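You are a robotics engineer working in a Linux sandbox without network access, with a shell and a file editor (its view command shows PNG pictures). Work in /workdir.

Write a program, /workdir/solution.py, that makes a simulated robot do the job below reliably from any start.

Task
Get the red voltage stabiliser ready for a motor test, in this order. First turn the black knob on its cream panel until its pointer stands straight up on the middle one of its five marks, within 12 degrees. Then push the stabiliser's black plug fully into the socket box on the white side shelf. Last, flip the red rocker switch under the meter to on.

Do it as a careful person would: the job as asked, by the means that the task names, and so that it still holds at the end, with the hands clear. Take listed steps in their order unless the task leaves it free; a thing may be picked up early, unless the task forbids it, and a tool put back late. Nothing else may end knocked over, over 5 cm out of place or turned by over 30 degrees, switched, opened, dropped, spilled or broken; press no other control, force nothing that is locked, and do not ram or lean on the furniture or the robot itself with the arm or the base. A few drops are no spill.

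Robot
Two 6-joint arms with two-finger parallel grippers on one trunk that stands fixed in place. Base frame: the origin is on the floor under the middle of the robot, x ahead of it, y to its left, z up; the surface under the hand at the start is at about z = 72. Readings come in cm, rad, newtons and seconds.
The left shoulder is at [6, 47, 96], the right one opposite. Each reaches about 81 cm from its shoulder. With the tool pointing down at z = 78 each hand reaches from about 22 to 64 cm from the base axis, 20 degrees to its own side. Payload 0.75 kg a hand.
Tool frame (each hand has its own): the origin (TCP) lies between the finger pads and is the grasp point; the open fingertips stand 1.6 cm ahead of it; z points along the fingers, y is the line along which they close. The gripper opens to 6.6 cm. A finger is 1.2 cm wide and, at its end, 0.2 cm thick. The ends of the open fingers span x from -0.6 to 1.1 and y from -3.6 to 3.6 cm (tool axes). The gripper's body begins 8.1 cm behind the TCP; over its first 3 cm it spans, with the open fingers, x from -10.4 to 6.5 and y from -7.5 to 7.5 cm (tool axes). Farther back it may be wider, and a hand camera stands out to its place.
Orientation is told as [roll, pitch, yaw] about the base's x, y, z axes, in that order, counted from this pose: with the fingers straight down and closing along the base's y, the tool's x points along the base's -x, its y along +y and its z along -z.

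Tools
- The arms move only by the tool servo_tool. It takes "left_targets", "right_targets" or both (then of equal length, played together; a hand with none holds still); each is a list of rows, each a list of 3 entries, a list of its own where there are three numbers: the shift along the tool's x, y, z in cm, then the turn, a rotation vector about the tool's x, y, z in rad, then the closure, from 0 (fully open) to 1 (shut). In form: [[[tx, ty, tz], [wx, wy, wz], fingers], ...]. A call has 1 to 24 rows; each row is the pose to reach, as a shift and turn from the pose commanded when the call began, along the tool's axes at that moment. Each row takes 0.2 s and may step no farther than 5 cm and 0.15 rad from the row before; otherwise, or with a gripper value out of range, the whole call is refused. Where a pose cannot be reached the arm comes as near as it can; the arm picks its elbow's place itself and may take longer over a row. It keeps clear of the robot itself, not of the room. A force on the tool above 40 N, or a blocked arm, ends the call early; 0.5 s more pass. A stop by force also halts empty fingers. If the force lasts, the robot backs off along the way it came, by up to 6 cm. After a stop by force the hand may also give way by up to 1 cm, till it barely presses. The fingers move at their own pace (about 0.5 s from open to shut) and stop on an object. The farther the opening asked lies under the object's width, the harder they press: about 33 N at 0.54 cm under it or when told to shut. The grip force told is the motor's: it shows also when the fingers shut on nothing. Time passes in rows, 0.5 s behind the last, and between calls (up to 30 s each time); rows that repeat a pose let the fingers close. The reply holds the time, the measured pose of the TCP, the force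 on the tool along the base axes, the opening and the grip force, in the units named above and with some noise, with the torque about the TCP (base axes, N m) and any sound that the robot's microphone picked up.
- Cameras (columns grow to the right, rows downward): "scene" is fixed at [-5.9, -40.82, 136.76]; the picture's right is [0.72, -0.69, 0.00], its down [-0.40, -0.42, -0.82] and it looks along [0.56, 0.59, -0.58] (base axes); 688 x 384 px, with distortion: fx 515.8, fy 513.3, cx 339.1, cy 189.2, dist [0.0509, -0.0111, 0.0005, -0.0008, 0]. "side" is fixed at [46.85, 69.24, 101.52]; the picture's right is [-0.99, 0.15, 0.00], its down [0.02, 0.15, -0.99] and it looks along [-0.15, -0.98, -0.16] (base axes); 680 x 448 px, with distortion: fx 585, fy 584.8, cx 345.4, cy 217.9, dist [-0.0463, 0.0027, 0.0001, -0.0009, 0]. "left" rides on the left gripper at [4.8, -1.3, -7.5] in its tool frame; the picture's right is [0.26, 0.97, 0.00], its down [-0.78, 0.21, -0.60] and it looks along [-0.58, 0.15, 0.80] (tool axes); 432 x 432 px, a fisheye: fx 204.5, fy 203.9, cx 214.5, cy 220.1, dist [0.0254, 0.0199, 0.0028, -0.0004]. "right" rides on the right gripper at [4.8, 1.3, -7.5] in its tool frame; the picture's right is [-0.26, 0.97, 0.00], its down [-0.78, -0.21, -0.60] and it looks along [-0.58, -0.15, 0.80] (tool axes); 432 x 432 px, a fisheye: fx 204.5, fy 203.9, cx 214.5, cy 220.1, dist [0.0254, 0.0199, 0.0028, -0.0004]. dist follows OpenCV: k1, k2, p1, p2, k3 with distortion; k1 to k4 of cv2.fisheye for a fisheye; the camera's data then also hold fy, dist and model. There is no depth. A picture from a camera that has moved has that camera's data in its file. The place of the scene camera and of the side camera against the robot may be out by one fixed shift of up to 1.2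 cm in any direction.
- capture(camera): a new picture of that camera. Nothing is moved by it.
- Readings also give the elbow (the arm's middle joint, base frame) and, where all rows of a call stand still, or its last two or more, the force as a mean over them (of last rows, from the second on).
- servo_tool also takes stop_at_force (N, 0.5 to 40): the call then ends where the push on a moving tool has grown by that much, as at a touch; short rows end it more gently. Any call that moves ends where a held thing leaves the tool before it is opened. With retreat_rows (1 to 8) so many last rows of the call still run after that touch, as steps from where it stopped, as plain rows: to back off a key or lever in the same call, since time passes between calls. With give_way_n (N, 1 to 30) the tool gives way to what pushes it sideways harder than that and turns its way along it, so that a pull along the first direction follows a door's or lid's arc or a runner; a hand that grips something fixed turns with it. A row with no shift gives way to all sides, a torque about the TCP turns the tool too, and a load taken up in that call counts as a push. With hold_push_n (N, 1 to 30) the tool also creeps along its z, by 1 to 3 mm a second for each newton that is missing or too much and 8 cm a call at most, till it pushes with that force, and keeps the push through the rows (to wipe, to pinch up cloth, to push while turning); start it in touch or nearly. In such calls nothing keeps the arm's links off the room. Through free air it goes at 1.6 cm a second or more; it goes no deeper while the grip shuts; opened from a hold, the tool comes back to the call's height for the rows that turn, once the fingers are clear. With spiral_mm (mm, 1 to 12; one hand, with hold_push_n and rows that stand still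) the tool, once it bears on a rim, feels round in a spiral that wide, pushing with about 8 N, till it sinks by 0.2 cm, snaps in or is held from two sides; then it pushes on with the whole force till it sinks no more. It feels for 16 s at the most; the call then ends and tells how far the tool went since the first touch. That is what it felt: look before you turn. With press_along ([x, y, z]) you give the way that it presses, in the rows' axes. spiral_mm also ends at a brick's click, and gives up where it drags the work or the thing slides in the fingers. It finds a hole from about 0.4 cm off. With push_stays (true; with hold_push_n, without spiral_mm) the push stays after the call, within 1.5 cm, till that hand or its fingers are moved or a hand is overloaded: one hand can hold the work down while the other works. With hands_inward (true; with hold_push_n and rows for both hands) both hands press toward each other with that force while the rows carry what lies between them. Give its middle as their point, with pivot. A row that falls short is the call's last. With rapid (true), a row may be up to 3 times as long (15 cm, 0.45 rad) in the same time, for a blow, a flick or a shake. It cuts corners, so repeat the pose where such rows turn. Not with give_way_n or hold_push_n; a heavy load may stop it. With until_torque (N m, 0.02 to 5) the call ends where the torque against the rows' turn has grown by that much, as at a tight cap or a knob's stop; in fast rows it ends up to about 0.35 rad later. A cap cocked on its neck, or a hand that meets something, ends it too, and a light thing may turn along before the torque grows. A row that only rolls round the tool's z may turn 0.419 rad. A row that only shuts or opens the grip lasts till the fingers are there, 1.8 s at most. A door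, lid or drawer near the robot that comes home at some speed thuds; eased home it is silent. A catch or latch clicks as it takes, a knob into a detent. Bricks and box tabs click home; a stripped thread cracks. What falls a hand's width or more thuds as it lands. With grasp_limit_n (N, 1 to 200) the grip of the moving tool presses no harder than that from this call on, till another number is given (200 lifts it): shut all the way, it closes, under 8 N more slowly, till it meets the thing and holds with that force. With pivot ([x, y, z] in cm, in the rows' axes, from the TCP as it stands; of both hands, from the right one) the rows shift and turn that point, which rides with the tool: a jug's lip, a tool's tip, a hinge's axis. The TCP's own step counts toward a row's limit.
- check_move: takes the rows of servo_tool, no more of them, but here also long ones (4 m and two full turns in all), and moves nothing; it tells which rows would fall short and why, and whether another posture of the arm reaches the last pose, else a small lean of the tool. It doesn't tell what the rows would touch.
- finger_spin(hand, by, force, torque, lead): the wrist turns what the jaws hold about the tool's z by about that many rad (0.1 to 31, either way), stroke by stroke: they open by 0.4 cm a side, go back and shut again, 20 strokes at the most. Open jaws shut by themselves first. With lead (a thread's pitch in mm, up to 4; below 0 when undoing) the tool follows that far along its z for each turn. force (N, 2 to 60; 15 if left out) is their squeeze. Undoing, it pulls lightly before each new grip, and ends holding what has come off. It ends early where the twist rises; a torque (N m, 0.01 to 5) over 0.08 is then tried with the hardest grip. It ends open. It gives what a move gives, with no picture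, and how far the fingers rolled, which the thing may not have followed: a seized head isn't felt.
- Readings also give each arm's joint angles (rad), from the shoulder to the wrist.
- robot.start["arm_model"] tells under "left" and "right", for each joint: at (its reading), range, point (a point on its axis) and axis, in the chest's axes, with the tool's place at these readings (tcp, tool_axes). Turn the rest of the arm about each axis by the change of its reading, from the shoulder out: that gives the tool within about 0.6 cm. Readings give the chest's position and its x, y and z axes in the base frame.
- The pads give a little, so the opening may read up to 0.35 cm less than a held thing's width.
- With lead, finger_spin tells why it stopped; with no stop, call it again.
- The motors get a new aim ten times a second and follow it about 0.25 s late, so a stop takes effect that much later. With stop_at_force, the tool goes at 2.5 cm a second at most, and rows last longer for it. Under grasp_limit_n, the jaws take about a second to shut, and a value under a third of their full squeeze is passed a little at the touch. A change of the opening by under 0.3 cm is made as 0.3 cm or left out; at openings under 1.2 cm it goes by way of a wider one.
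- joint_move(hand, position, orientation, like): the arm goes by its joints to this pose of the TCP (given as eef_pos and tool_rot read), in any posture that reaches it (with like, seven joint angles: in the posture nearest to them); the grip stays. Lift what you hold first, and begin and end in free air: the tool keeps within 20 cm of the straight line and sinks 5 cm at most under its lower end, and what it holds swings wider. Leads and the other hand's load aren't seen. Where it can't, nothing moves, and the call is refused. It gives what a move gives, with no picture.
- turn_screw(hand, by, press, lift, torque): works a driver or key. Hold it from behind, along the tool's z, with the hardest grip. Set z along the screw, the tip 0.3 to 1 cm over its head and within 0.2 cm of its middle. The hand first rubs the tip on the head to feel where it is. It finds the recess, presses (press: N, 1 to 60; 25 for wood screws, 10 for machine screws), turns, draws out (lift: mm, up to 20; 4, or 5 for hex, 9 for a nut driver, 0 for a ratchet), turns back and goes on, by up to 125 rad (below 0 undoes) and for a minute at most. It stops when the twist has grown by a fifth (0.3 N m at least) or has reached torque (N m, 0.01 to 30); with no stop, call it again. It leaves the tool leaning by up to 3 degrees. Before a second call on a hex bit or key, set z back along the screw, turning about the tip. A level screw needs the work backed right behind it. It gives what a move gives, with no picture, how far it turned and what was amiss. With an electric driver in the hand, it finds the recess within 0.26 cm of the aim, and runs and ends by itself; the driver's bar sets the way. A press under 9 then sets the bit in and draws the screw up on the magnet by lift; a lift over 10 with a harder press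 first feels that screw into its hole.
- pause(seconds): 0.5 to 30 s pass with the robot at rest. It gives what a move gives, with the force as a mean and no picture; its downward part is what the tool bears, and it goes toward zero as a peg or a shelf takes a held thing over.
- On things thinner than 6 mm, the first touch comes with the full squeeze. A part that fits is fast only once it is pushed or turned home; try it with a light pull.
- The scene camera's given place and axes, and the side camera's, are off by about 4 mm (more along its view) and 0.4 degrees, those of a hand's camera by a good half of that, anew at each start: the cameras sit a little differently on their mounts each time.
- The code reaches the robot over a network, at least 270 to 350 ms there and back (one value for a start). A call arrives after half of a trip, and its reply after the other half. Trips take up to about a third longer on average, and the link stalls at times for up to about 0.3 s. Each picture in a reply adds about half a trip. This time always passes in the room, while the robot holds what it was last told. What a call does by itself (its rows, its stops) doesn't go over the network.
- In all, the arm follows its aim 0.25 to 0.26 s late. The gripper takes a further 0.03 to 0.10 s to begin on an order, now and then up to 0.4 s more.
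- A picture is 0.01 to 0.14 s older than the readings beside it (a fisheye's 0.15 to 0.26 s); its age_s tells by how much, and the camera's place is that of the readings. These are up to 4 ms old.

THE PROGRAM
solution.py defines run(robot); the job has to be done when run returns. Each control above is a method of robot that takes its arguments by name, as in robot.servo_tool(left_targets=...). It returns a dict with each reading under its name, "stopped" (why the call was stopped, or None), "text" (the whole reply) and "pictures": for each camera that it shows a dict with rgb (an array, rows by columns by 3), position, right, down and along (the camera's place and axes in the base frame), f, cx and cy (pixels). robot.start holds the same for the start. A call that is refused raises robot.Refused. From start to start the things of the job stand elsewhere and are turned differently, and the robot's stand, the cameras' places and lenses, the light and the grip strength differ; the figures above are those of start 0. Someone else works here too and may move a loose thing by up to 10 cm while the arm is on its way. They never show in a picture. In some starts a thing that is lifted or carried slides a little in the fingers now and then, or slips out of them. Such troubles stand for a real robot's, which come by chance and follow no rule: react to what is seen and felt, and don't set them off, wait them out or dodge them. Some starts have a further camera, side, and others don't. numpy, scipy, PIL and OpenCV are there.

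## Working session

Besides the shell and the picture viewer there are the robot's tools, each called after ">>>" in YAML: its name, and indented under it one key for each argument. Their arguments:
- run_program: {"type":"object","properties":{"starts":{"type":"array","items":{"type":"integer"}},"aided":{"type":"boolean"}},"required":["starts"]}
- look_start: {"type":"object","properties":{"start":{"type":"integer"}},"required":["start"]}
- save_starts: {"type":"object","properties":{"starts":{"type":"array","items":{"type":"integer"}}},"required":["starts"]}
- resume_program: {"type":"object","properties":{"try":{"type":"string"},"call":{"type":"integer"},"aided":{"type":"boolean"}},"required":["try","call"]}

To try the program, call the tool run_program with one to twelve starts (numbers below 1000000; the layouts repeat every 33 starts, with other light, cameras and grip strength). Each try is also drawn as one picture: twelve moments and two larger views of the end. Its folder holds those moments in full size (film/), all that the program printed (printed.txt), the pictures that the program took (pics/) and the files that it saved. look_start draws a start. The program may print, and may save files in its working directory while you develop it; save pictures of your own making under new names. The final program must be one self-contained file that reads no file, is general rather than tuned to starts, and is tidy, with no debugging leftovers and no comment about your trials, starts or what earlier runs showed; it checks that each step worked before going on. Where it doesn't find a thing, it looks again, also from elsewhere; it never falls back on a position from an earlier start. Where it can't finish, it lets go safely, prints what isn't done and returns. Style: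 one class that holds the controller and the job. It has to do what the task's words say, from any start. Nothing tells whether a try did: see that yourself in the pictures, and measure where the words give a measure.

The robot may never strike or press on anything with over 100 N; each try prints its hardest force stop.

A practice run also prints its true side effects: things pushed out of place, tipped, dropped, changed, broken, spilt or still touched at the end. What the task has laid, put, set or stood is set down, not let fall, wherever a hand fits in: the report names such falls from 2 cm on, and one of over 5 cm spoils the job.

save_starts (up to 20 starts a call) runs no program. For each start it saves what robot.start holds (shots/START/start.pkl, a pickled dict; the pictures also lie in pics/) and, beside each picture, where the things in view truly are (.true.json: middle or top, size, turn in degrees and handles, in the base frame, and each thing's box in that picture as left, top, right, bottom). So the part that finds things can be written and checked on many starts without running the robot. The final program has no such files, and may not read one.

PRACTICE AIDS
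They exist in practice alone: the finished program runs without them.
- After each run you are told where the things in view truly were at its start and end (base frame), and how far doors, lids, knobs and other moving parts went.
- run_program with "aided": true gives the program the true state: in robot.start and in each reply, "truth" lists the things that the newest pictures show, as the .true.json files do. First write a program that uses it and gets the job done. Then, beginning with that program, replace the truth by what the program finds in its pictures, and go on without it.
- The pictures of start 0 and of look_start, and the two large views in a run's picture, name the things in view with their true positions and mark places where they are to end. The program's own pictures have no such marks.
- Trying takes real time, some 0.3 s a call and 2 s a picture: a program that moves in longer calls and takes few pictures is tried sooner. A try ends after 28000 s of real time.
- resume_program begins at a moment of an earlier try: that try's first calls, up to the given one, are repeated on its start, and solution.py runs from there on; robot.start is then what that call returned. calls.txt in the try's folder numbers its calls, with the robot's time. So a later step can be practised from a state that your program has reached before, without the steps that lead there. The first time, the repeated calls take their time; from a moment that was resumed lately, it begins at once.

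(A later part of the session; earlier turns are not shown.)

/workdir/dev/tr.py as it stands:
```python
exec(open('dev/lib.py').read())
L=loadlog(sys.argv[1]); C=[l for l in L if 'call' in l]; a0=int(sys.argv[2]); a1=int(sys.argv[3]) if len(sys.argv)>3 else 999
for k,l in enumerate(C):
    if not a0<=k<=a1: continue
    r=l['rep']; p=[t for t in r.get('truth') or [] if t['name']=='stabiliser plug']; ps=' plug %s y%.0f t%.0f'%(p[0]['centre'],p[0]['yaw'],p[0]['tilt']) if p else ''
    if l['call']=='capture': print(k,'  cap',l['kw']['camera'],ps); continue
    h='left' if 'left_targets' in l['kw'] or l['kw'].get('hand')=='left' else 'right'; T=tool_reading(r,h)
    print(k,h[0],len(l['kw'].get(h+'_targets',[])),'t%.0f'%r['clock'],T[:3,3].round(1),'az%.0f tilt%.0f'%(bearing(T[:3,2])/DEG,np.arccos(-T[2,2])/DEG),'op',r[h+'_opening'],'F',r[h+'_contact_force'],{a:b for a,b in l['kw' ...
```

>>> run_program:
  starts: [102,54,57,45,116,2]
  aided: true

```text
start 102: the program ran to its end; ended at 269 s after 99 calls; force stops 0; side effects: none; picture: runs/033_start102/film.png
truly, at the start (base frame, cm): boost knob middle [47.6, -16.1, 79.6], turned to 0.0 degrees (shut 0.0, open 160.0); stabiliser plug middle [39.3, -1.9, 74.0], turned 123.0 degrees; socket middle [60.8, 9.9, 72.5], turned 45.0 degrees; stabiliser switch middle [55.4, -7.6, 75.6], turned to -12.0 degrees (shut -12.0, open 12.0); purple slot pick middle [48.0, -26.6, 73.0], turned 140.0 degrees; bearing cup middle [45.5, -34.5, 72.8], turned 45.0 degrees; voltage stabiliser middle [62.2, -22.8, 80.6], turned 50.0 degrees; insulation film square middle [28.8, -35.9, 72.0], its own corners [[30.2, -36.8, 72.0], [29.8, -34.5, 72.0], [27.4, -34.9, 72.0], [27.8, -37.2, 72.0]], 100% lying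 open; wooden tool handle middle [51.8, -32.6, 73.3], turned 146.0 degrees; stabiliser cord middle [59.9, 0.6, 72.3]; insulation film square middle [30.9, -39.1, 72.0], its own corners [[31.0, -40.8, 72.0], [32.6, -39.0, 72.0], [30.7, -37.5, 72.0], [29.2, -39.2, 72.0]], 100% lying open; insulation film square middle [26.2, -38.4, 72.0], its own corners [[27.3, -39.7, 72.0], [27.6, -37.4, 72.0], [25.2, -37.1, 72.0], [24.9, -39.4, 72.0]], 100% lying open; insulation film square middle [28.3, -41.7, 72.0], its own corners [[28.0, -43.3, 72.0], [30.0, -42.1, 72.0], [28.7, -40.0, 72.0], [26.7, -41.2, 72.0]], 100% lying open; insulation film square middle [23.7, -40.9, 72.0], its own corners [[24.3, -42.5, 72.0], [25.2, -40.4, 72.0], [23.1, -39.4, 72.0], [22.1, -41.5, 72.0]], 100% lying open; insulation film square middle [25.8, -44.2, 72.0], its own corners [[25.0, -45.7, 72.0], [27.2, -45.1, 72.0], [26.6, -42.7, 72.0], [24.4, -43.3, 72.0]], 100% lying open; ball bearing middle [21.2, -45.7, 72.5], turned 45.0 degrees
truly, at the end (base frame, cm): boost knob middle [47.6, -16.1, 79.6], turned to 0.0 degrees (shut 0.0, open 160.0); stabiliser plug middle [61.5, 9.2, 73.9], turned 44.0 degrees; socket middle [60.8, 9.9, 72.5], turned 45.0 degrees; stabiliser switch middle [55.4, -7.6, 75.6], turned to -12.0 degrees (shut -12.0, open 12.0); insulation film square middle [26.2, -38.4, 72.0], its own corners [[27.3, -39.7, 72.0], [27.6, -37.4, 72.0], [25.2, -37.1, 72.0], [24.9, -39.4, 72.0]], 100% lying open; insulation film square middle [28.8, -35.9, 72.0], its own corners [[30.2, -36.8, 72.0], [29.8, -34.5, 72.0], [27.4, -34.9, 72.0], [27.8, -37.2, 72.0]], 100% lying open; insulation film square middle [28.3, -41.7, 72.0], its own corners [[28.0, -43.3, 72.0], [30.0, -42.1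, 72.0], [28.7, -40.0, 72.0], [26.7, -41.2, 72.0]], 100% lying open; insulation film square middle [23.7, -40.9, 72.0], its own corners [[24.3, -42.5, 72.0], [25.2, -40.4, 72.0], [23.1, -39.4, 72.0], [22.1, -41.5, 72.0]], 100% lying open; insulation film square middle [30.9, -39.1, 72.0], its own corners [[31.0, -40.8, 72.0], [32.6, -39.0, 72.0], [30.7, -37.5, 72.0], [29.2, -39.2, 72.0]], 100% lying open; insulation film square middle [25.8, -44.2, 72.0], its own corners [[25.0, -45.7, 72.0], [27.2, -45.1, 72.0], [26.6, -42.7, 72.0], [24.4, -43.3, 72.0]], 100% lying open; ball bearing middle [21.2, -45.7, 72.5], turned 45.0 degrees; ball bearing middle [19.1, -49.5, 72.5], turned 45.0 degrees; bearing cup middle [45.5, -34.5, 72.8], turned 45.0 degrees; fibre slot wedge middle [17.7, -55.2, 72.1], turned 35.0 degrees; small motor rotor middle [48.4, -47.9, 74.0], turned 107.0 degrees; purple slot pick middle [48.0, -26.6, 73.0], turned 140.0 degrees
truly, parts that move: boost knob turns from 0 (shut) to 160 (open) degrees: 0 at the start, 0 to 0 on the way, 0 at the end; stabiliser switch turns from -12 (shut) to 12 (open) degrees: -12 at the start, -12 to -12 on the way, -12 at the end; voltmeter needle turns from 0 (shut) to 90 (open) degrees: -0 at the start, -0 to -0 on the way, -0 at the end
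SUM {'turn_knob': 0, 'find_plug': 3, 'confirm_plug': 4, 'restand_plug': 2, 'take_plug': 3, 'push_plug': 1, 'press_rocker': 0}

start 54: the program ran to its end; ended at 114 s after 62 calls; force stops 0; side effects: none; picture: runs/033_start54/film.png
truly, at the start (base frame, cm): boost knob middle [44.1, -19.7, 79.6], turned to 0.0 degrees (shut 0.0, open 160.0); stabiliser plug middle [29.0, -2.7, 74.1], turned -5.0 degrees; socket middle [57.3, 6.4, 72.5], turned 45.0 degrees; stabiliser switch middle [51.9, -11.1, 75.6], turned to -12.0 degrees (shut -12.0, open 12.0); voltage stabiliser middle [58.6, -26.3, 80.6], turned 50.0 degrees; purple slot pick middle [44.4, -30.1, 73.0], turned 140.0 degrees; wooden tool handle middle [48.3, -36.2, 73.3], turned 146.0 degrees; bearing cup middle [42.0, -38.0, 72.8], turned 45.0 degrees; stabiliser cord middle [45.3, -0.4, 74.5]; steel pin middle [45.1, -44.0, 72.1], turned 45.0 degrees; capacitor with a cream lead middle [55.7, -41.1, 73.5], turned 146.0 degrees; lighter button middle [50.0, -46.0, 72.6], slid to -0.0 (shut 0.0, open 0.4); gas lighter middle [53.7, -46.2, 72.6], turned 7.0 degrees; binding string middle [62.7, -43.0, 72.1]; sandpaper piece middle [54.9, -48.2, 72.0], its own corners [[53.1, -48.9, 72.0], [56.7, -48.8, 72.0], [56.6, -47.5, 72.0], [53.1, -47.7, 72.0]], 100% lying open; green wire offcut middle [50.0, -49.8, 72.1], turned 45.0 degrees
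truly, at the end (base frame, cm): boost knob middle [44.1, -19.7, 79.6], turned to 0.0 degrees (shut 0.0, open 160.0); stabiliser plug middle [57.9, 5.7, 73.9], turned 44.0 degrees; socket middle [57.3, 6.4, 72.5], turned 45.0 degrees; stabiliser switch middle [51.9, -11.1, 75.6], turned to -12.0 degrees (shut -12.0, open 12.0); insulation film square middle [25.2, -39.4, 72.0], its own corners [[26.6, -40.3, 72.0], [26.2, -38.0, 72.0], [23.9, -38.5, 72.0], [24.3, -40.7, 72.0]], 100% lying open; insulation film square middle [27.4, -42.6, 72.0], its own corners [[27.5, -44.3, 72.0], [29.0, -42.6, 72.0], [27.2, -41.0, 72.0], [25.7, -42.7, 72.0]], 100% lying open; insulation film square middle [22.7, -41.9, 72.0], its own corners [[23.7, -43.2, 72.0], [24.0, -40.9, 72.0], [21.6, -40.6, 72.0], [21.4, -42.9, 72.0]], 100% lying open; insulation film square middle [24.8, -45.2, 72.0], its own corners [[24.5, -46.8, 72.0], [26.4, -45.6, 72.0], [25.2, -43.6, 72.0], [23.2, -44.8, 72.0]], 100% lying open; insulation film square middle [20.2, -44.5, 72.0], its own corners [[20.8, -46.0, 72.0], [21.7, -43.9, 72.0], [19.5, -42.9, 72.0], [18.6, -45.0, 72.0]], 100% lying open; insulation film square middle [22.3, -47.7, 72.0], its own corners [[21.5, -49.2, 72.0], [23.7, -48.6, 72.0], [23.1, -46.3, 72.0], [20.9, -46.9, 72.0]], 100% lying open; bearing cup middle [42.0, -38.0, 72.8], turned 45.0 degrees; ball bearing middle [17.7, -49.2, 72.5], turned 45.0 degrees; ball bearing middle [15.6, -53.0, 72.5], turned 45.0 degrees; purple slot pick middle [44.4, -30.1, 73.0], turned 140.0 degrees; wooden tool handle middle [48.3, -36.2, 73.3], turned 146.0 degrees; small motor rotor middle [44.9, -51.4, 74.0], turned 107.0 degrees
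truly, parts that move: boost knob turns from 0 (shut) to 160 (open) degrees: 0 at the start, 0 to 0 on the way, 0 at the end; stabiliser switch turns from -12 (shut) to 12 (open) degrees: -12 at the start, -12 to -12 on the way, -12 at the end; lighter button slides from 0 (shut) to 4 (open) mm: -0 at the start, -0 to -0 on the way, -0 at the end; voltmeter needle turns from 0 (shut) to 90 (open) degrees: -0 at the start, -0 to -0 on the way, -0 at the end
SUM {'turn_knob': 0, 'find_plug': 1, 'confirm_plug': 1, 'restand_plug': 0, 'take_plug': 1, 'push_plug': 1, 'press_rocker': 0}

start 57: the program ran to its end; ended at 104 s after 47 calls; force stops 0; side effects: none; picture: runs/033_start57/film.png
truly, at the start (base frame, cm): boost knob middle [44.1, -19.7, 79.6], turned to 0.0 degrees (shut 0.0, open 160.0); stabiliser plug middle [33.6, 2.9, 74.0], turned 121.0 degrees; socket middle [57.3, 6.4, 72.5], turned 45.0 degrees; stabiliser switch middle [51.9, -11.1, 75.6], turned to -12.0 degrees (shut -12.0, open 12.0); stabiliser cord middle [53.6, 5.6, 71.7]; voltage stabiliser middle [58.6, -26.3, 80.6], turned 50.0 degrees; purple slot pick middle [44.4, -30.2, 73.0], turned 140.0 degrees; bearing cup middle [41.9, -38.0, 72.8], turned 45.0 degrees; wooden tool handle middle [48.3, -36.2, 73.3], turned 146.0 degrees; insulation film square middle [25.2, -39.4, 72.0], its own corners [[26.6, -40.3, 72.0], [26.2, -38.0, 72.0], [23.9, -38.5, 72.0], [24.3, -40.7, 72.0]], 100% lying open; insulation film square middle [27.4, -42.6, 72.0], its own corners [[27.5, -44.3, 72.0], [29.0, -42.6, 72.0], [27.2, -41.0, 72.0], [25.7, -42.7, 72.0]], 100% lying open; insulation film square middle [22.7, -41.9, 72.0], its own corners [[23.7, -43.2, 72.0], [24.0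, -40.9, 72.0], [21.6, -40.6, 72.0], [21.4, -42.9, 72.0]], 100% lying open; insulation film square middle [24.8, -45.2, 72.0], its own corners [[24.5, -46.8, 72.0], [26.4, -45.6, 72.0], [25.2, -43.6, 72.0], [23.2, -44.8, 72.0]], 100% lying open; capacitor with a cream lead middle [55.7, -41.1, 73.5], turned 146.0 degrees; gas lighter middle [53.7, -46.2, 72.6], turned 7.0 degrees; insulation film square middle [20.1, -44.5, 72.0], its own corners [[20.8, -46.0, 72.0], [21.7, -43.9, 72.0], [19.5, -42.9, 72.0], [18.6, -45.0, 72.0]], 100% lying open
truly, at the end (base frame, cm): boost knob middle [44.1, -19.7, 79.6], turned to 0.0 degrees (shut 0.0, open 160.0); stabiliser plug middle [56.6, 7.0, 73.9], turned -134.0 degrees; socket middle [57.3, 6.4, 72.5], turned 45.0 degrees; stabiliser switch middle [51.9, -11.1, 75.6], turned to -12.0 degrees (shut -12.0, open 12.0); insulation film square middle [25.2, -39.4, 72.0], its own corners [[26.6, -40.3, 72.0], [26.2, -38.0, 72.0], [23.9, -38.5, 72.0], [24.3, -40.7, 72.0]], 100% lying open; insulation film square middle [27.4, -42.6, 72.0], its own corners [[27.5, -44.3, 72.0], [29.0, -42.6, 72.0], [27.2, -41.0, 72.0], [25.7, -42.7, 72.0]], 100% lying open; insulation film square middle [22.7, -41.9, 72.0], its own corners [[23.7, -43.2, 72.0], [24.0, -40.9, 72.0], [21.6, -40.6, 72.0], [21.4, -42.9, 72.0]], 100% lying open; insulation film square middle [24.8, -45.2, 72.0], its own corners [[24.5, -46.8, 72.0], [26.4, -45.6, 72.0], [25.2, -43.6, 72.0], [23.2, -44.8, 72.0]], 100% lying open; insulation film square middle [20.1, -44.5, 72.0], its own corners [[20.8, -46.0, 72.0], [21.7, -43.9, 72.0], [19.5, -42.9, 72.0], [18.6, -45.0, 72.0]], 100% lying open; insulation film square middle [22.3, -47.7, 72.0], its own corners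 [[21.5, -49.2, 72.0], [23.7, -48.6, 72.0], [23.1, -46.3, 72.0], [20.8, -46.9, 72.0]], 100% lying open; bearing cup middle [41.9, -38.0, 72.8], turned 45.0 degrees; ball bearing middle [17.7, -49.2, 72.5], turned 45.0 degrees; ball bearing middle [15.5, -53.0, 72.5], turned 45.0 degrees; purple slot pick middle [44.4, -30.2, 73.0], turned 140.0 degrees; wooden tool handle middle [48.3, -36.2, 73.3], turned 146.0 degrees; small motor rotor middle [44.9, -51.4, 74.0], turned 107.0 degrees
truly, parts that move: boost knob turns from 0 (shut) to 160 (open) degrees: 0 at the start, 0 to 0 on the way, 0 at the end; stabiliser switch turns from -12 (shut) to 12 (open) degrees: -12 at the start, -12 to -12 on the way, -12 at the end; voltmeter needle turns from 0 (shut) to 90 (open) degrees: -0 at the start, -0 to -0 on the way, -0 at the end
SUM {'turn_knob': 0, 'find_plug': 1, 'confirm_plug': 1, 'restand_plug': 0, 'take_plug': 1, 'push_plug': 1, 'press_rocker': 0}

start 45: the program ran to its end; ended at 103 s after 55 calls; force stops 0; side effects: none; picture: runs/033_start45/film.png
truly, at the start (base frame, cm): boost knob middle [40.5, -16.1, 79.6], turned to 0.0 degrees (shut 0.0, open 160.0); stabiliser plug middle [31.3, -2.5, 74.0], turned -158.0 degrees; socket middle [53.7, 9.9, 72.5], turned 45.0 degrees; stabiliser switch middle [48.4, -7.6, 75.6], turned to -12.0 degrees (shut -12.0, open 12.0); voltage stabiliser middle [55.1, -22.8, 80.6], turned 50.0 degrees; purple slot pick middle [40.9, -26.6, 73.0], turned 140.0 degrees; wooden tool handle middle [44.7, -32.6, 73.3], turned 146.0 degrees; bearing cup middle [38.4, -34.5, 72.8], turned 45.0 degrees; stabiliser cord middle [46.2, 7.4, 73.3]; steel pin middle [41.5, -40.5, 72.1], turned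 45.0 degrees; insulation film square middle [21.7, -35.9, 72.0], its own corners [[23.1, -36.8, 72.0], [22.7, -34.5, 72.0], [20.3, -34.9, 72.0], [20.7, -37.2, 72.0]], 100% lying open; insulation film square middle [23.8, -39.1, 72.0], its own corners [[24.0, -40.8, 72.0], [25.5, -39.0, 72.0], [23.7, -37.5, 72.0], [22.2, -39.2, 72.0]], 100% lying open; insulation film square middle [19.2, -38.4, 72.0], its own corners [[20.2, -39.7, 72.0], [20.5, -37.4, 72.0], [18.1, -37.1, 72.0], [17.8, -39.4, 72.0]], 100% lying open; insulation film square middle [21.3, -41.7, 72.0], its own corners [[20.9, -43.3, 72.0], [22.9, -42.1, 72.0], [21.6, -40.0, 72.0], [19.7, -41.2, 72.0]], 100% lying open; small motor rotor middle [41.4, -47.9, 74.0], turned 107.0 degrees; insulation film square middle [16.6, -40.9, 72.0], its own corners [[17.2, -42.5, 72.0], [18.2, -40.4, 72.0], [16.0, -39.4, 72.0], [15.0, -41.5, 72.0]], 100% lying open
truly, at the end (base frame, cm): boost knob middle [40.5, -16.1, 79.6], turned to 0.0 degrees (shut 0.0, open 160.0); stabiliser plug middle [53.1, 10.6, 73.9], turned -135.0 degrees; socket middle [53.7, 9.9, 72.5], turned 45.0 degrees; stabiliser switch middle [48.4, -7.6, 75.6], turned to -12.0 degrees (shut -12.0, open 12.0); insulation film square middle [23.8, -39.1, 72.0], its own corners [[24.0, -40.8, 72.0], [25.5, -39.0, 72.0], [23.7, -37.5, 72.0], [22.2, -39.2, 72.0]], 100% lying open; insulation film square middle [21.7, -35.9, 72.0], its own corners [[23.1, -36.8, 72.0], [22.7, -34.5, 72.0], [20.3, -34.9, 72.0], [20.7, -37.2, 72.0]], 100% lying open; insulation film square middle [21.3, -41.7, 72.0], its own corners [[20.9, -43.3, 72.0], [22.9, -42.1, 72.0], [21.6, -40.0, 72.0], [19.7, -41.2, 72.0]], 100% lying open; insulation film square middle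 [19.2, -38.4, 72.0], its own corners [[20.2, -39.7, 72.0], [20.5, -37.4, 72.0], [18.1, -37.1, 72.0], [17.8, -39.4, 72.0]], 100% lying open; insulation film square middle [18.7, -44.2, 72.0], its own corners [[17.9, -45.7, 72.0], [20.2, -45.1, 72.0], [19.5, -42.7, 72.0], [17.3, -43.3, 72.0]], 100% lying open; bearing cup middle [38.4, -34.5, 72.8], turned 45.0 degrees; insulation film square middle [16.6, -40.9, 72.0], its own corners [[17.2, -42.5, 72.0], [18.2, -40.4, 72.0], [16.0, -39.4, 72.0], [15.0, -41.5, 72.0]], 100% lying open; ball bearing middle [14.1, -45.7, 72.5], turned 45.0 degrees; small motor rotor middle [41.4, -47.9, 74.0], turned 107.0 degrees; wooden tool handle middle [44.7, -32.6, 73.3], turned 146.0 degrees; purple slot pick middle [40.9, -26.6, 73.0], turned 140.0 degrees; ball bearing middle [12.0, -49.5, 72.5], turned 45.0 degrees
truly, parts that move: boost knob turns from 0 (shut) to 160 (open) degrees: 0 at the start, 0 to 0 on the way, 0 at the end; stabiliser switch turns from -12 (shut) to 12 (open) degrees: -12 at the start, -12 to -12 on the way, -12 at the end; voltmeter needle turns from 0 (shut) to 90 (open) degrees: -0 at the start, -0 to -0 on the way, -0 at the end
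SUM {'turn_knob': 0, 'find_plug': 1, 'confirm_plug': 1, 'restand_plug': 0, 'take_plug': 1, 'push_plug': 1, 'press_rocker': 0}

start 116: the program ran to its end; ended at 3119 s after 741 calls; force stops 0; side effects: none; picture: runs/033_start116/film.png
truly, at the start (base frame, cm): boost knob middle [40.1, 12.3, 79.6], turned to 0.0 degrees (shut 0.0, open 160.0); stabiliser plug middle [28.6, 25.6, 74.0], turned 75.0 degrees; socket middle [31.0, 40.0, 72.5], turned 90.0 degrees; stabiliser switch middle [39.5, 23.9, 75.6], turned to -12.0 degrees (shut -12.0, open 12.0); purple slot pick middle [47.7, 5.1, 73.0], turned -175.0 degrees; insulation film square middle [40.7, -15.0, 72.0], its own corners [[42.3, -14.7, 72.0], [40.4, -13.4, 72.0], [39.1, -15.3, 72.0], [41.0, -16.6, 72.0]], 100% lying open; stabiliser cord middle [42.9, 32.4, 71.8]; bearing cup middle [51.5, -2.2, 72.8], turned 90.0 degrees; insulation film square middle [44.5, -15.8, 72.0], its own corners [[45.8, -16.9, 72.0], [45.6, -14.6, 72.0], [43.2, -14.7, 72.0], [43.4, -17.0, 72.0]], 100% lying open; insulation film square middle [40.7, -18.6, 72.0], its own corners [[42.4, -18.8, 72.0], [40.9, -17.0, 72.0], [39.0, -18.4, 72.0], [40.5, -20.2, 72.0]], 100% lying open; wooden tool handle middle [54.7, 3.6, 73.3], turned -169.0 degrees; voltage stabiliser middle [55.1, 17.8, 80.6], turned 95.0 degrees; insulation film square middle [44.5, -19.4, 72.0], its own corners [[45.4, -20.8, 72.0], [45.9, -18.5, 72.0], [43.6, -18.0, 72.0], [43.1, -20.2, 72.0]], 100% lying open; insulation film square middle [40.7, -22.2, 72.0], its own corners [[42.2, -22.8, 72.0], [41.4, -20.7, 72.0], [39.2, -21.6, 72.0], [40.0, -23.7, 72.0]], 100% lying open; insulation film square middle [44.5, -23.0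, 72.0], its own corners [[45.0, -24.6, 72.0], [46.1, -22.6, 72.0], [44.0, -21.4, 72.0], [42.9, -23.4, 72.0]], 100% lying open; ball bearing middle [42.3, -27.3, 72.5], turned 90.0 degrees
truly, at the end (base frame, cm): boost knob middle [40.1, 12.3, 79.6], turned to 0.0 degrees (shut 0.0, open 160.0); stabiliser plug middle [30.9, 40.0, 73.8], turned 180.0 degrees; socket middle [31.0, 40.0, 72.5], turned 90.0 degrees; stabiliser switch middle [39.5, 23.9, 75.6], turned to -12.0 degrees (shut -12.0, open 12.0); voltmeter needle middle [39.4, 22.9, 82.3], turned to -0.0 degrees (shut 0.0, open 90.0); fibre slot wedge middle [40.8, -36.1, 72.1], turned 104.0 degrees; fibre slot wedge middle [42.7, -36.5, 72.1], turned 96.0 degrees; shallow liner tin middle [43.5, -44.0, 73.1], turned 90.0 degrees; ball bearing middle [43.5, -31.5, 72.5], turned 90.0 degrees; fibre slot wedge middle [44.6, -36.1, 72.1], turned 88.0 degrees; ball bearing middle [42.3, -27.3, 72.5], turned 90.0 degrees; stabiliser cord middle [40.5, 38.6, 72.1]; fibre slot wedge middle [46.5, -36.5, 72.1], turned 80.0 degrees; insulation film square middle [40.7, -22.2, 72.0], its own corners [[42.2, -22.8, 72.0], [41.4, -20.7, 72.0], [39.2, -21.6, 72.0], [40.0, -23.7, 72.0]], 100% lying open; insulation film square middle [44.5, -23.0, 72.0], its own corners [[45.0, -24.6, 72.0], [46.1, -22.6, 72.0], [44.0, -21.4, 72.0], [42.9, -23.4, 72.0]], 100% lying open; insulation film square middle [40.7, -18.6, 72.0], its own corners [[42.4, -18.8, 72.0], [40.9, -17.0, 72.0], [39.0, -18.4, 72.0], [40.5, -20.2, 72.0]], 100% lying open
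truly, parts that move: boost knob turns from 0 (shut) to 160 (open) degrees: 0 at the start, 0 to 0 on the way, 0 at the end; stabiliser switch turns from -12 (shut) to 12 (open) degrees: -12 at the start, -12 to -12 on the way, -12 at the end; voltmeter needle turns from 0 (shut) to 90 (open) degrees: -0 at the start, -0 to -0 on the way, -0 at the end; lighter button slides from 0 (shut) to 4 (open) mm: -0 at the start, -0 to -0 on the way, -0 at the end
Trouble: the plug is out of reach
Trouble: the plug wasn't found
Trouble: the fingers missed the plug
Trouble: the fingers missed the plug
Trouble: the plug isn't where it was
Trouble: the plug is out of reach
Trouble: the plug isn't where it was
Trouble: the plug is out of reach
Trouble: the plug is out of reach
Trouble: the plug wasn't found
Trouble: the plug is out of reach
Trouble: the plug is out of reach
Trouble: the plug is out of reach
Not done: the plug isn't in
Not done: the switch isn't on
SUM {'turn_knob': 0, 'find_plug': 15, 'confirm_plug': 155, 'restand_plug': 10, 'take_plug': 6, 'push_plug': 1, 'press_rocker': 0}

start 2: the program ran to its end; ended at 98 s after 49 calls; force stops 0; side effects: none; picture: runs/033_start2/film.png
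truly, at the start (base frame, cm): boost knob middle [55.1, -7.7, 79.6], turned to 0.0 degrees (shut 0.0, open 160.0); stabiliser plug middle [33.2, 1.0, 74.0], turned 61.0 degrees; socket middle [46.0, 20.0, 72.5], turned 90.0 degrees; stabiliser switch middle [54.5, 3.9, 75.6], turned to -12.0 degrees (shut -12.0, open 12.0); stabiliser cord middle [51.7, 7.1, 75.2]; purple slot pick middle [62.7, -14.9, 73.0], turned -175.0 degrees; insulation film square middle [55.7, -35.0, 72.0], its own corners [[57.3, -34.7, 72.0], [55.4, -33.4, 72.0], [54.1, -35.3, 72.0], [56.0, -36.6, 72.0]], 100% lying open; voltage stabiliser middle [70.1, -2.2, 80.6], turned 95.0 degrees; bearing cup middle [66.5, -22.2, 72.8], turned 90.0 degrees; insulation film square middle [55.7, -38.6, 72.0], its own corners [[57.4, -38.8, 72.0], [55.9, -37.0, 72.0], [54.0, -38.4, 72.0], [55.5, -40.2, 72.0]], 100% lying open; wooden tool handle middle [69.7, -16.4, 73.3], turned -169.0 degrees; insulation film square middle [59.5, -39.4, 72.0], its own corners [[60.4, -40.8, 72.0], [60.9, -38.5, 72.0], [58.6, -38.0, 72.0], [58.1, -40.2, 72.0]], 100% lying open; insulation film square middle [55.7, -42.2, 72.0], its own corners [[57.2, -42.8, 72.0], [56.4, -40.7, 72.0], [54.2, -41.6, 72.0], [55.0, -43.7, 72.0]], 100% lying open; insulation film square middle [59.5, -43.0, 72.0], its own corners [[60.0, -44.6, 72.0], [61.1, -42.6, 72.0], [59.0, -41.4, 72.0], [57.9, -43.4, 72.0]], 100% lying open; ball bearing middle [57.3, -47.3, 72.5], turned 90.0 degrees
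truly, at the end (base frame, cm): boost knob middle [55.1, -7.7, 79.6], turned to 0.0 degrees (shut 0.0, open 160.0); stabiliser plug middle [46.9, 20.0, 73.9], turned 90.0 degrees; socket middle [46.0, 20.0, 72.5], turned 90.0 degrees; stabiliser switch middle [54.5, 3.9, 75.6], turned to -12.0 degrees (shut -12.0, open 12.0); insulation film square middle [55.7, -38.6, 72.0], its own corners [[57.4, -38.8, 72.0], [55.9, -37.0, 72.0], [54.0, -38.4, 72.0], [55.5, -40.2, 72.0]], 100% lying open; insulation film square middle [55.7, -35.0, 72.0], its own corners [[57.3, -34.7, 72.0], [55.4, -33.4, 72.0], [54.1, -35.3, 72.0], [56.0, -36.6, 72.0]], 100% lying open; insulation film square middle [55.7, -42.2, 72.0], its own corners [[57.2, -42.8, 72.0], [56.4, -40.7, 72.0], [54.2, -41.6, 72.0], [55.0, -43.7, 72.0]], 100% lying open; ball bearing middle [57.3, -47.3, 72.5], turned 90.0 degrees
truly, parts that move: boost knob turns from 0 (shut) to 160 (open) degrees: 0 at the start, 0 to 0 on the way, 0 at the end; stabiliser switch turns from -12 (shut) to 12 (open) degrees: -12 at the start, -12 to -12 on the way, -12 at the end; voltmeter needle turns from 0 (shut) to 90 (open) degrees: -0 at the start, -0 to -0 on the way, -0 at the end
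SUM {'turn_knob': 0, 'find_plug': 1, 'confirm_plug': 1, 'restand_plug': 0, 'take_plug': 1, 'push_plug': 1, 'press_rocker': 0}
```

```bash
cd /workdir; for s in 102 54 57 45 2 116; do echo == $s; grep "   est" runs/033_start$s/trace.txt | cut -c8-150 | sed 's/ q \[.*//' | tail -9; done; grep -n -B3 -A25 "> push_plug" runs/033_start116/trace.txt | grep -v est | head -50
```

```text
== 102
[-0.1   0.15  3.56] [0.1 0.  0.2] true [-0.09  0.08  3.45] yaw 1.0 tilt 0 F [3.1, -1.2, 3.6] []
[-0.07  0.17  2.72] [0.  0.2 0.1] true [-0.14  0.01  2.75] yaw -0.0 tilt 1 F [-8.7, 4.6, 6.6] []
[0.03 0.09 1.81] [0.2 0.2 0.3] true [ 0.05 -0.06  1.85] yaw 1.0 tilt 1 F [-12.7, 6.9, 10.6] []
[0.03 0.09 1.39] [-0.1  0.   0.3] true [ 0.05 -0.06  1.45] yaw 1.0 tilt 0 F [-12.9, 8.2, 13.0] []
[0.04 0.08 1.38] [-0.1 -0.   0.1] true [ 0.07 -0.06  1.45] yaw -0.0 tilt 0 F [-14.9, 9.1, 13.1] []
[0.01 0.15 1.4 ] [-0.2 -0.2 -0.2] true [0.   0.01 1.45] yaw -0.0 tilt 0 F [3.2, 0.9, 9.3] []
[-0.02  0.2   1.41] [ 0.3 -0.6 -0.7] true [-0.05  0.08  1.45] yaw -1.0 tilt 1 F [-5.1, 4.5, 15.4] []
[0.02 0.21 1.36] [ 0.4 -0.6 -0.7] true [0.02 0.01 1.35] yaw -1.0 tilt 0 F [9.1, -1.3, 11.3] ['snap']
== 54
[-0.16  0.11  1.76] [ 0.   0.7 -0. ] true [-0.21  0.08  1.75] yaw -0.0 tilt 1 F [0.1, -2.1, -1.5] []
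[0.13 0.13 1.78] [-0.1  0.8  0.1] true [0.21 0.08 1.75] yaw -0.0 tilt 1 F [-0.2, -1.9, -2.6] []
[-0.09  0.09  1.8 ] [-0.2  1.3  0.2] true [-0.07  0.08  1.85] yaw -0.0 tilt 2 F [4.2, -2.9, -1.0] []
[-0.05 -0.02  1.47] [-0.5  0.   0.1] true [-0.07 -0.06  1.45] yaw -0.0 tilt 1 F [-16.2, 12.7, 8.6] []
[-0.06  0.05  1.46] [-0.2 -0.2 -0.2] true [-0.07  0.08  1.45] yaw -0.0 tilt 0 F [-8.8, 5.7, 10.0] []
[-0.04  0.12  1.45] [ 0.  -0.2 -0.3] true [-0.07  0.08  1.45] yaw -0.0 tilt 0 F [9.1, -8.5, 10.9] []
[-0.04  0.16  1.45] [ 0.  -0.4 -0.3] true [-0.07  0.08  1.45] yaw -0.0 tilt 0 F [19.6, -15.4, 12.2] []
[-0.06  0.24  1.45] [ 0.3 -0.3 -0.8] true [-0.05  0.22  1.45] yaw -1.0 tilt 1 F [1.6, -3.7, 12.9] []
[-0.06  0.25  1.42] [ 0.4 -0.6 -0.6] true [0.02 0.15 1.45] yaw -1.0 tilt 1 F [1.1, -2.0, 13.5] ['snap']
== 57
[-0.    0.02  3.46] [-0.1 -0.5  0.6] true [0.05 0.22 3.45] yaw 1.0 tilt 3 F [11.8, -10.6, -7.3] []
[ 0.01 -0.25  3.  ] [-0.  -0.2  0.2] true [ 0.07 -0.06  2.95] yaw 0.0 tilt 3 F [1.8, -3.1, 5.3] []
[ 0.03 -0.38  1.54] [-0.4 -0.2  0.2] true [0.05 0.08 1.55] yaw 1.0 tilt 3 F [-13.4, 9.9, 6.2] []
[ 0.1  -0.12  1.76] [ 0.  -0.6  0.2] true [0.19 0.08 1.65] yaw 1.0 tilt 4 F [-4.8, 2.9, 0.6] []
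[0.01 0.05 1.24] [ 0.6  0.5 -0.5] true [0.12 0.15 1.25] yaw 1.0 tilt 0 F [-12.4, 8.8, 7.1] ['snap']
== 45
[ 0.1  -0.04  2.93] [ 0.1 -0.6  0.1] true [ 0.12 -0.13  3.15] yaw 1.0 tilt 3 F [-2.5, 0.6, 4.7] []
[ 0.1  -0.15  1.86] [ 0.  -0.3  0. ] true [ 0.05 -0.2   2.15] yaw 1.0 tilt 3 F [-9.9, 7.0, 6.5] []
[0.02 0.11 1.24] [ 0.3 -0.4  0.4] true [-0.02  0.15  1.45] yaw 1.0 tilt 3 F [-12.4, 7.5, 7.7] []
[0.03 0.03 1.16] [ 0.3 -0.5  0.1] true [-0.02  0.01  1.35] yaw 1.0 tilt 3 F [10.1, -6.6, 5.6] []
[ 0.03 -0.01  1.16] [ 0.2 -0.1  0.1] true [-0.02  0.01  1.35] yaw 1.0 tilt 3 F [4.4, -2.8, 8.0] []
[ 0.02 -0.04  1.15] [ 0.1  0.  -0.2] true [0.   0.01 1.35] yaw 0.0 tilt 3 F [7.7, -4.5, 9.3] []
[ 0.02 -0.08  1.15] [-0.1  0.  -0.3] true [ 0.07 -0.06  1.35] yaw 0.0 tilt 3 F [12.9, -9.7, 9.8] []
[ 0.02 -0.13  1.13] [-0.2  0.  -0.4] true [ 0.   -0.13  1.35] yaw 0.0 tilt 3 F [16.5, -12.4, 10.6] []
[ 0.01 -0.22  1.11] [-0.5 -0.  -0.3] true [ 0.   -0.13  1.35] yaw 0.0 tilt 3 F [16.3, -12.0, 10.3] ['snap']
== 2
[0.04 0.07 3.48] [ 0.3 -0.3  0.2] true [0.   0.1  3.55] yaw 0.0 tilt 1 F [-3.9, 4.5, 5.6] []
[-0.05  0.16  2.87] [ 0.  -0.  -0.2] true [0.   0.2  2.95] yaw 0.0 tilt 1 F [1.5, -2.9, 4.5] []
[-0.05  0.12  1.75] [ 0.2  0.1 -0.2] true [0.   0.2  1.85] yaw 0.0 tilt 0 F [-9.1, 7.4, 6.8] []
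[-0.03 -0.05  1.37] [-0.2  0.3 -0. ] true [0.   0.   1.45] yaw 0.0 tilt 1 F [-10.6, 9.6, 11.4] []
[-0.03 -0.04  1.32] [-0.   0.4 -0.1] true [0.   0.   1.45] yaw 0.0 tilt 1 F [0.9, -2.7, 11.2] []
[-0.    0.03  1.26] [0.3 0.4 0. ] true [0.   0.1  1.35] yaw 0.0 tilt 0 F [5.3, -1.3, 8.8] ['snap']
== 116
[ 0.04 -0.11  3.49] [-0.3  0.1 -0.7] true [ 0.12 -0.    3.55] yaw -1.0 tilt 2 F [-5.7, 5.8, 7.8] []
[ 0.05 -0.02  2.67] [ 0.3 -0.1 -0.2] true [0.1  0.1  2.75] yaw 0.0 tilt 2 F [4.7, -1.9, 7.9] []
[ 0.02 -0.12  1.68] [ 0.1 -0.  -0.4] true [0.   0.   1.75] yaw 0.0 tilt 2 F [-6.3, 2.1, 7.0] []
[-0.09 -0.26  1.64] [-0.   0.1 -0.2] true [-0.1  -0.2   1.75] yaw 0.0 tilt 2 F [8.3, -2.8, -11.7] []
[-0.05 -0.28  1.66] [-0.   0.2 -0.5] true [ 0.02 -0.1   1.75] yaw -1.0 tilt 2 F [3.4, -2.5, -6.4] []
[-0.02 -0.24  1.67] [ 0.1  0.2 -0.6] true [ 0.02 -0.1   1.75] yaw -1.0 tilt 2 F [0.9, -3.7, -4.9] []
[-0.03 -0.24  1.68] [ 0.1  0.2 -0.6] true [ 0.02 -0.1   1.75] yaw -1.0 tilt 2 F [0.8, -3.2, -6.6] []
[-0.04 -0.24  1.68] [ 0.1  0.2 -0.6] true [ 0.02 -0.1   1.75] yaw -1.0 tilt 2 F [1.5, -3.4, -5.7] []
[-0.04 -0.02  1.21] [ 0.5  0.1 -0.3] true [0.   0.   1.35] yaw 0.0 tilt 0 F [-12.5, 4.8, 24.7] ['snap']
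43-   fit#102 plug q=0.74 moved [-0.07 -0.02  0.01] [-0.2 -0.4 -1.6]
44-   fit#103 socket q=0.82 moved [-0.01 -0.05 -0.01] [ 0.3  0.  -0.3]
46:> push_plug left call 71
55-> plug_in call 93
56-> find_plug left call 95
57-   fit#131 plug q=0.75 moved [-0.01 -0.   -0.02] [ 0.1  0.4 -0. ]
58-   fit#132 plug q=0.70 moved [-1.74 -0.02 -0.15] [1.  1.4 0.4]
59-   fit#133 plug q=0.63 moved [ 0.28  0.02 -0.11] [-0.  -1.4 -0.9]
60-   fit#134 plug q=0.61 moved [-0.15  0.01  0.1 ] [-1.4 -0.3  0.5]
61-   fit#135 plug q=0.64 moved [ 0.02 -0.32 -0.19] [ 8.  -1.7  3. ]
62-   fit#136 plug q=0.66 moved [-0.01  0.08 -0.14] [-5.   1.9  1.3]
63-> confirm_plug left call 97
64-   fit#141 plug q=0.75 moved [-0. -0.  0.] [-0.   0.3  0. ]
65-   fit#142 plug q=0.43 moved [ 0.12  0.16 -0.19] [ 2.5  1.7 -4.6]
66-   fit#143 plug q=0.61 moved [-0.01 -0.    0.06] [ 0.1 -0.3  0.4]
67-   fit#144 plug q=0.50 moved [-0.48  2.71  0.71] [3.8 1.1 5.4]
68-> confirm_plug left call 101
69-   fit#149 plug q=0.72 moved [-0.01 -0.   -0.02] [ 0.1 -0.4  0.2]
70-   fit#150 plug q=0.37 moved [3.04 1.08 0.98] [ 2.3 -1.1  4.1]
71-   fit#151 plug q=0.70 moved [ 0.01 -0.   -0.  ] [0.1 0.5 0.4]
```

```bash
cd /workdir; sed -n 44,56p runs/033_start116/trace.txt | cut -c1-150; sed -n 52,62p runs/033_start116/trace.txt | cut -c1-150;  python dev/tr.py 033_start116 84 101; grep -n "Trouble\|^> take\|^> restand" runs/033_start116/trace.txt | head -30
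```

```text
   fit#103 socket q=0.82 moved [-0.01 -0.05 -0.01] [ 0.3  0.  -0.3]
   est [ 0.04 -0.11  3.49] [-0.3  0.1 -0.7] true [ 0.12 -0.    3.55] yaw -1.0 tilt 2 F [-5.7, 5.8, 7.8] [] q [-0.68 -0.39  0.24]
> push_plug left call 71
   est [ 0.05 -0.02  2.67] [ 0.3 -0.1 -0.2] true [0.1  0.1  2.75] yaw 0.0 tilt 2 F [4.7, -1.9, 7.9] [] q [-0.61 -0.44  0.15]
   est [ 0.02 -0.12  1.68] [ 0.1 -0.  -0.4] true [0.   0.   1.75] yaw 0.0 tilt 2 F [-6.3, 2.1, 7.0] [] q [-0.54 -0.48  0.09]
   est [-0.09 -0.26  1.64] [-0.   0.1 -0.2] true [-0.1  -0.2   1.75] yaw 0.0 tilt 2 F [8.3, -2.8, -11.7] [] q [-0.55 -0.48  0.09]
   est [-0.05 -0.28  1.66] [-0.   0.2 -0.5] true [ 0.02 -0.1   1.75] yaw -1.0 tilt 2 F [3.4, -2.5, -6.4] [] q [-0.55 -0.48  0.1 ]
   est [-0.02 -0.24  1.67] [ 0.1  0.2 -0.6] true [ 0.02 -0.1   1.75] yaw -1.0 tilt 2 F [0.9, -3.7, -4.9] [] q [-0.54 -0.49  0.09]
   est [-0.03 -0.24  1.68] [ 0.1  0.2 -0.6] true [ 0.02 -0.1   1.75] yaw -1.0 tilt 2 F [0.8, -3.2, -6.6] [] q [-0.54 -0.49  0.09]
   est [-0.04 -0.24  1.68] [ 0.1  0.2 -0.6] true [ 0.02 -0.1   1.75] yaw -1.0 tilt 2 F [1.5, -3.4, -5.7] [] q [-0.54 -0.49  0.09]
   est [-0.04 -0.02  1.21] [ 0.5  0.1 -0.3] true [0.   0.   1.35] yaw 0.0 tilt 0 F [-12.5, 4.8, 24.7] ['snap'] q [-0.52 -0.52  0.06]
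> plug_in call 93
> find_plug left call 95
   est [-0.03 -0.24  1.68] [ 0.1  0.2 -0.6] true [ 0.02 -0.1   1.75] yaw -1.0 tilt 2 F [0.8, -3.2, -6.6] [] q [-0.54 -0.49  0.09]
   est [-0.04 -0.24  1.68] [ 0.1  0.2 -0.6] true [ 0.02 -0.1   1.75] yaw -1.0 tilt 2 F [1.5, -3.4, -5.7] [] q [-0.54 -0.49  0.09]
   est [-0.04 -0.02  1.21] [ 0.5  0.1 -0.3] true [0.   0.   1.35] yaw 0.0 tilt 0 F [-12.5, 4.8, 24.7] ['snap'] q [-0.52 -0.52  0.06]
> plug_in call 93
> find_plug left call 95
   fit#131 plug q=0.75 moved [-0.01 -0.   -0.02] [ 0.1  0.4 -0. ]
   fit#132 plug q=0.70 moved [-1.74 -0.02 -0.15] [1.  1.4 0.4]
   fit#133 plug q=0.63 moved [ 0.28  0.02 -0.11] [-0.  -1.4 -0.9]
   fit#134 plug q=0.61 moved [-0.15  0.01  0.1 ] [-1.4 -0.3  0.5]
   fit#135 plug q=0.64 moved [ 0.02 -0.32 -0.19] [ 8.  -1.7  3. ]
   fit#136 plug q=0.66 moved [-0.01  0.08 -0.14] [-5.   1.9  1.3]
84 l 3 t194 [30.9 39.  75.8] az-2 tilt30 op 3.3 F [1.5, -3.4, -5.7]   
85   cap left  plug [29.9, 40.0, 74.3] y-91 t2
86 l 3 t196 [31.2 39.  75.3] az-2 tilt31 op 3.3 F [-12.5, 4.8, 24.7]  ['heard: snap'] 
87   cap left  plug [30.0, 40.0, 73.9] y-90 t0
88 l 3 t198 [31.2 39.  75.3] az-2 tilt31 op 3.26 F [-1.6, -4.2, 10.4]   
89 l 4 t204 [31.  37.6 75.3] az-6 tilt31 op 6.22 F [-9.0, -20.5, -2.1]   
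90 l 8 t206 [28.6 37.9 78.4] az-5 tilt30 op 6.6 F [8.7, -4.2, -11.2]  ['heard: pop'] 
91 l 3 t208 [28.8 35.4 79.1] az-16 tilt28 op 6.6 F [-2.5, -0.7, -7.6]   
92 l 0 t209 [28.5 29.7 83.6] az-43 tilt27 op 6.6 F [-3.2, -1.0, -7.5] {'hand': 'left', 'position': [29.041155594314326, 29.137357014416466, 84.50890813910007], 'like': [0.6134054415708611, -0.12050638515111367, 0.0, 2.6414046330897363, 0.4744950612895571, 0.14758068739582084, -0.18915753755733875], 'orientation': [-0.20950381414533617, -0.4501232907331001, -0.30115311711381637]}  
93 l 11 t212 [ 23.6  33.1 103.5] az-30 tilt13 op 6.6 F [1.7, -0.2, -9.5]   
94   cap scene  plug [30.9, 40.0, 73.8] y180 t90
95   cap side  plug [30.9, 40.0, 73.8] y180 t90
96 l 11 t218 [23.9 29.2 82.9] az-70 tilt18 op 6.6 F [1.7, -2.1, 7.9]   
97   cap left  plug [30.9, 40.0, 73.8] y180 t90
98 l 6 t236 [27.4 25.7 83.1] az-54 tilt27 op 6.6 F [-6.4, 8.5, 5.7]   
99 l 0 t237 [31.1 25.4 83.2] az-31 tilt34 op 6.6 F [-6.2, 8.9, 4.0] {'hand': 'left', 'position': [31.519500689963465, 25.017714047197458, 83.52240076394051], 'like': [0.8002046774073609, 0.04263469038234052, 0.0, 2.5602309402523624, 1.2682129025413975, -0.1578516401060199, -0.8317009934003543], 'orientation': [-0.142990555700858, -0.5878209139414311, -0.27839355105707786]}  
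100 l 12 t241 [29.6 33.3 79.9] az39 tilt35 op 6.6 F [-4.8, 9.4, 3.5]   
101   cap left  plug [30.9, 40.0, 73.8] y180 t90
15:> restand_plug call 18
16:> take_plug left 6.6 call 21
36:> take_plug left call 44
175:> restand_plug call 143
176:Trouble: the plug is out of reach
282:Trouble: the plug wasn't found
385:> take_plug left call 243
388:Trouble: the fingers missed the plug
491:> take_plug left call 308
494:Trouble: the fingers missed the plug
619:> restand_plug call 389
622:> take_plug right 2.4 call 395
624:Trouble: the plug isn't where it was
741:> restand_plug call 450
742:Trouble: the plug is out of reach
846:> restand_plug call 495
847:> take_plug left 2.4 call 496
849:Trouble: the plug isn't where it was
944:> restand_plug call 548
945:Trouble: the plug is out of reach
1066:> restand_plug call 602
1067:Trouble: the plug is out of reach
1158:Trouble: the plug wasn't found
1204:> restand_plug call 661
1205:Trouble: the plug is out of reach
1315:> restand_plug call 703
1316:Trouble: the plug is out of reach
1410:> restand_plug call 740
1411:Trouble: the plug is out of reach
```

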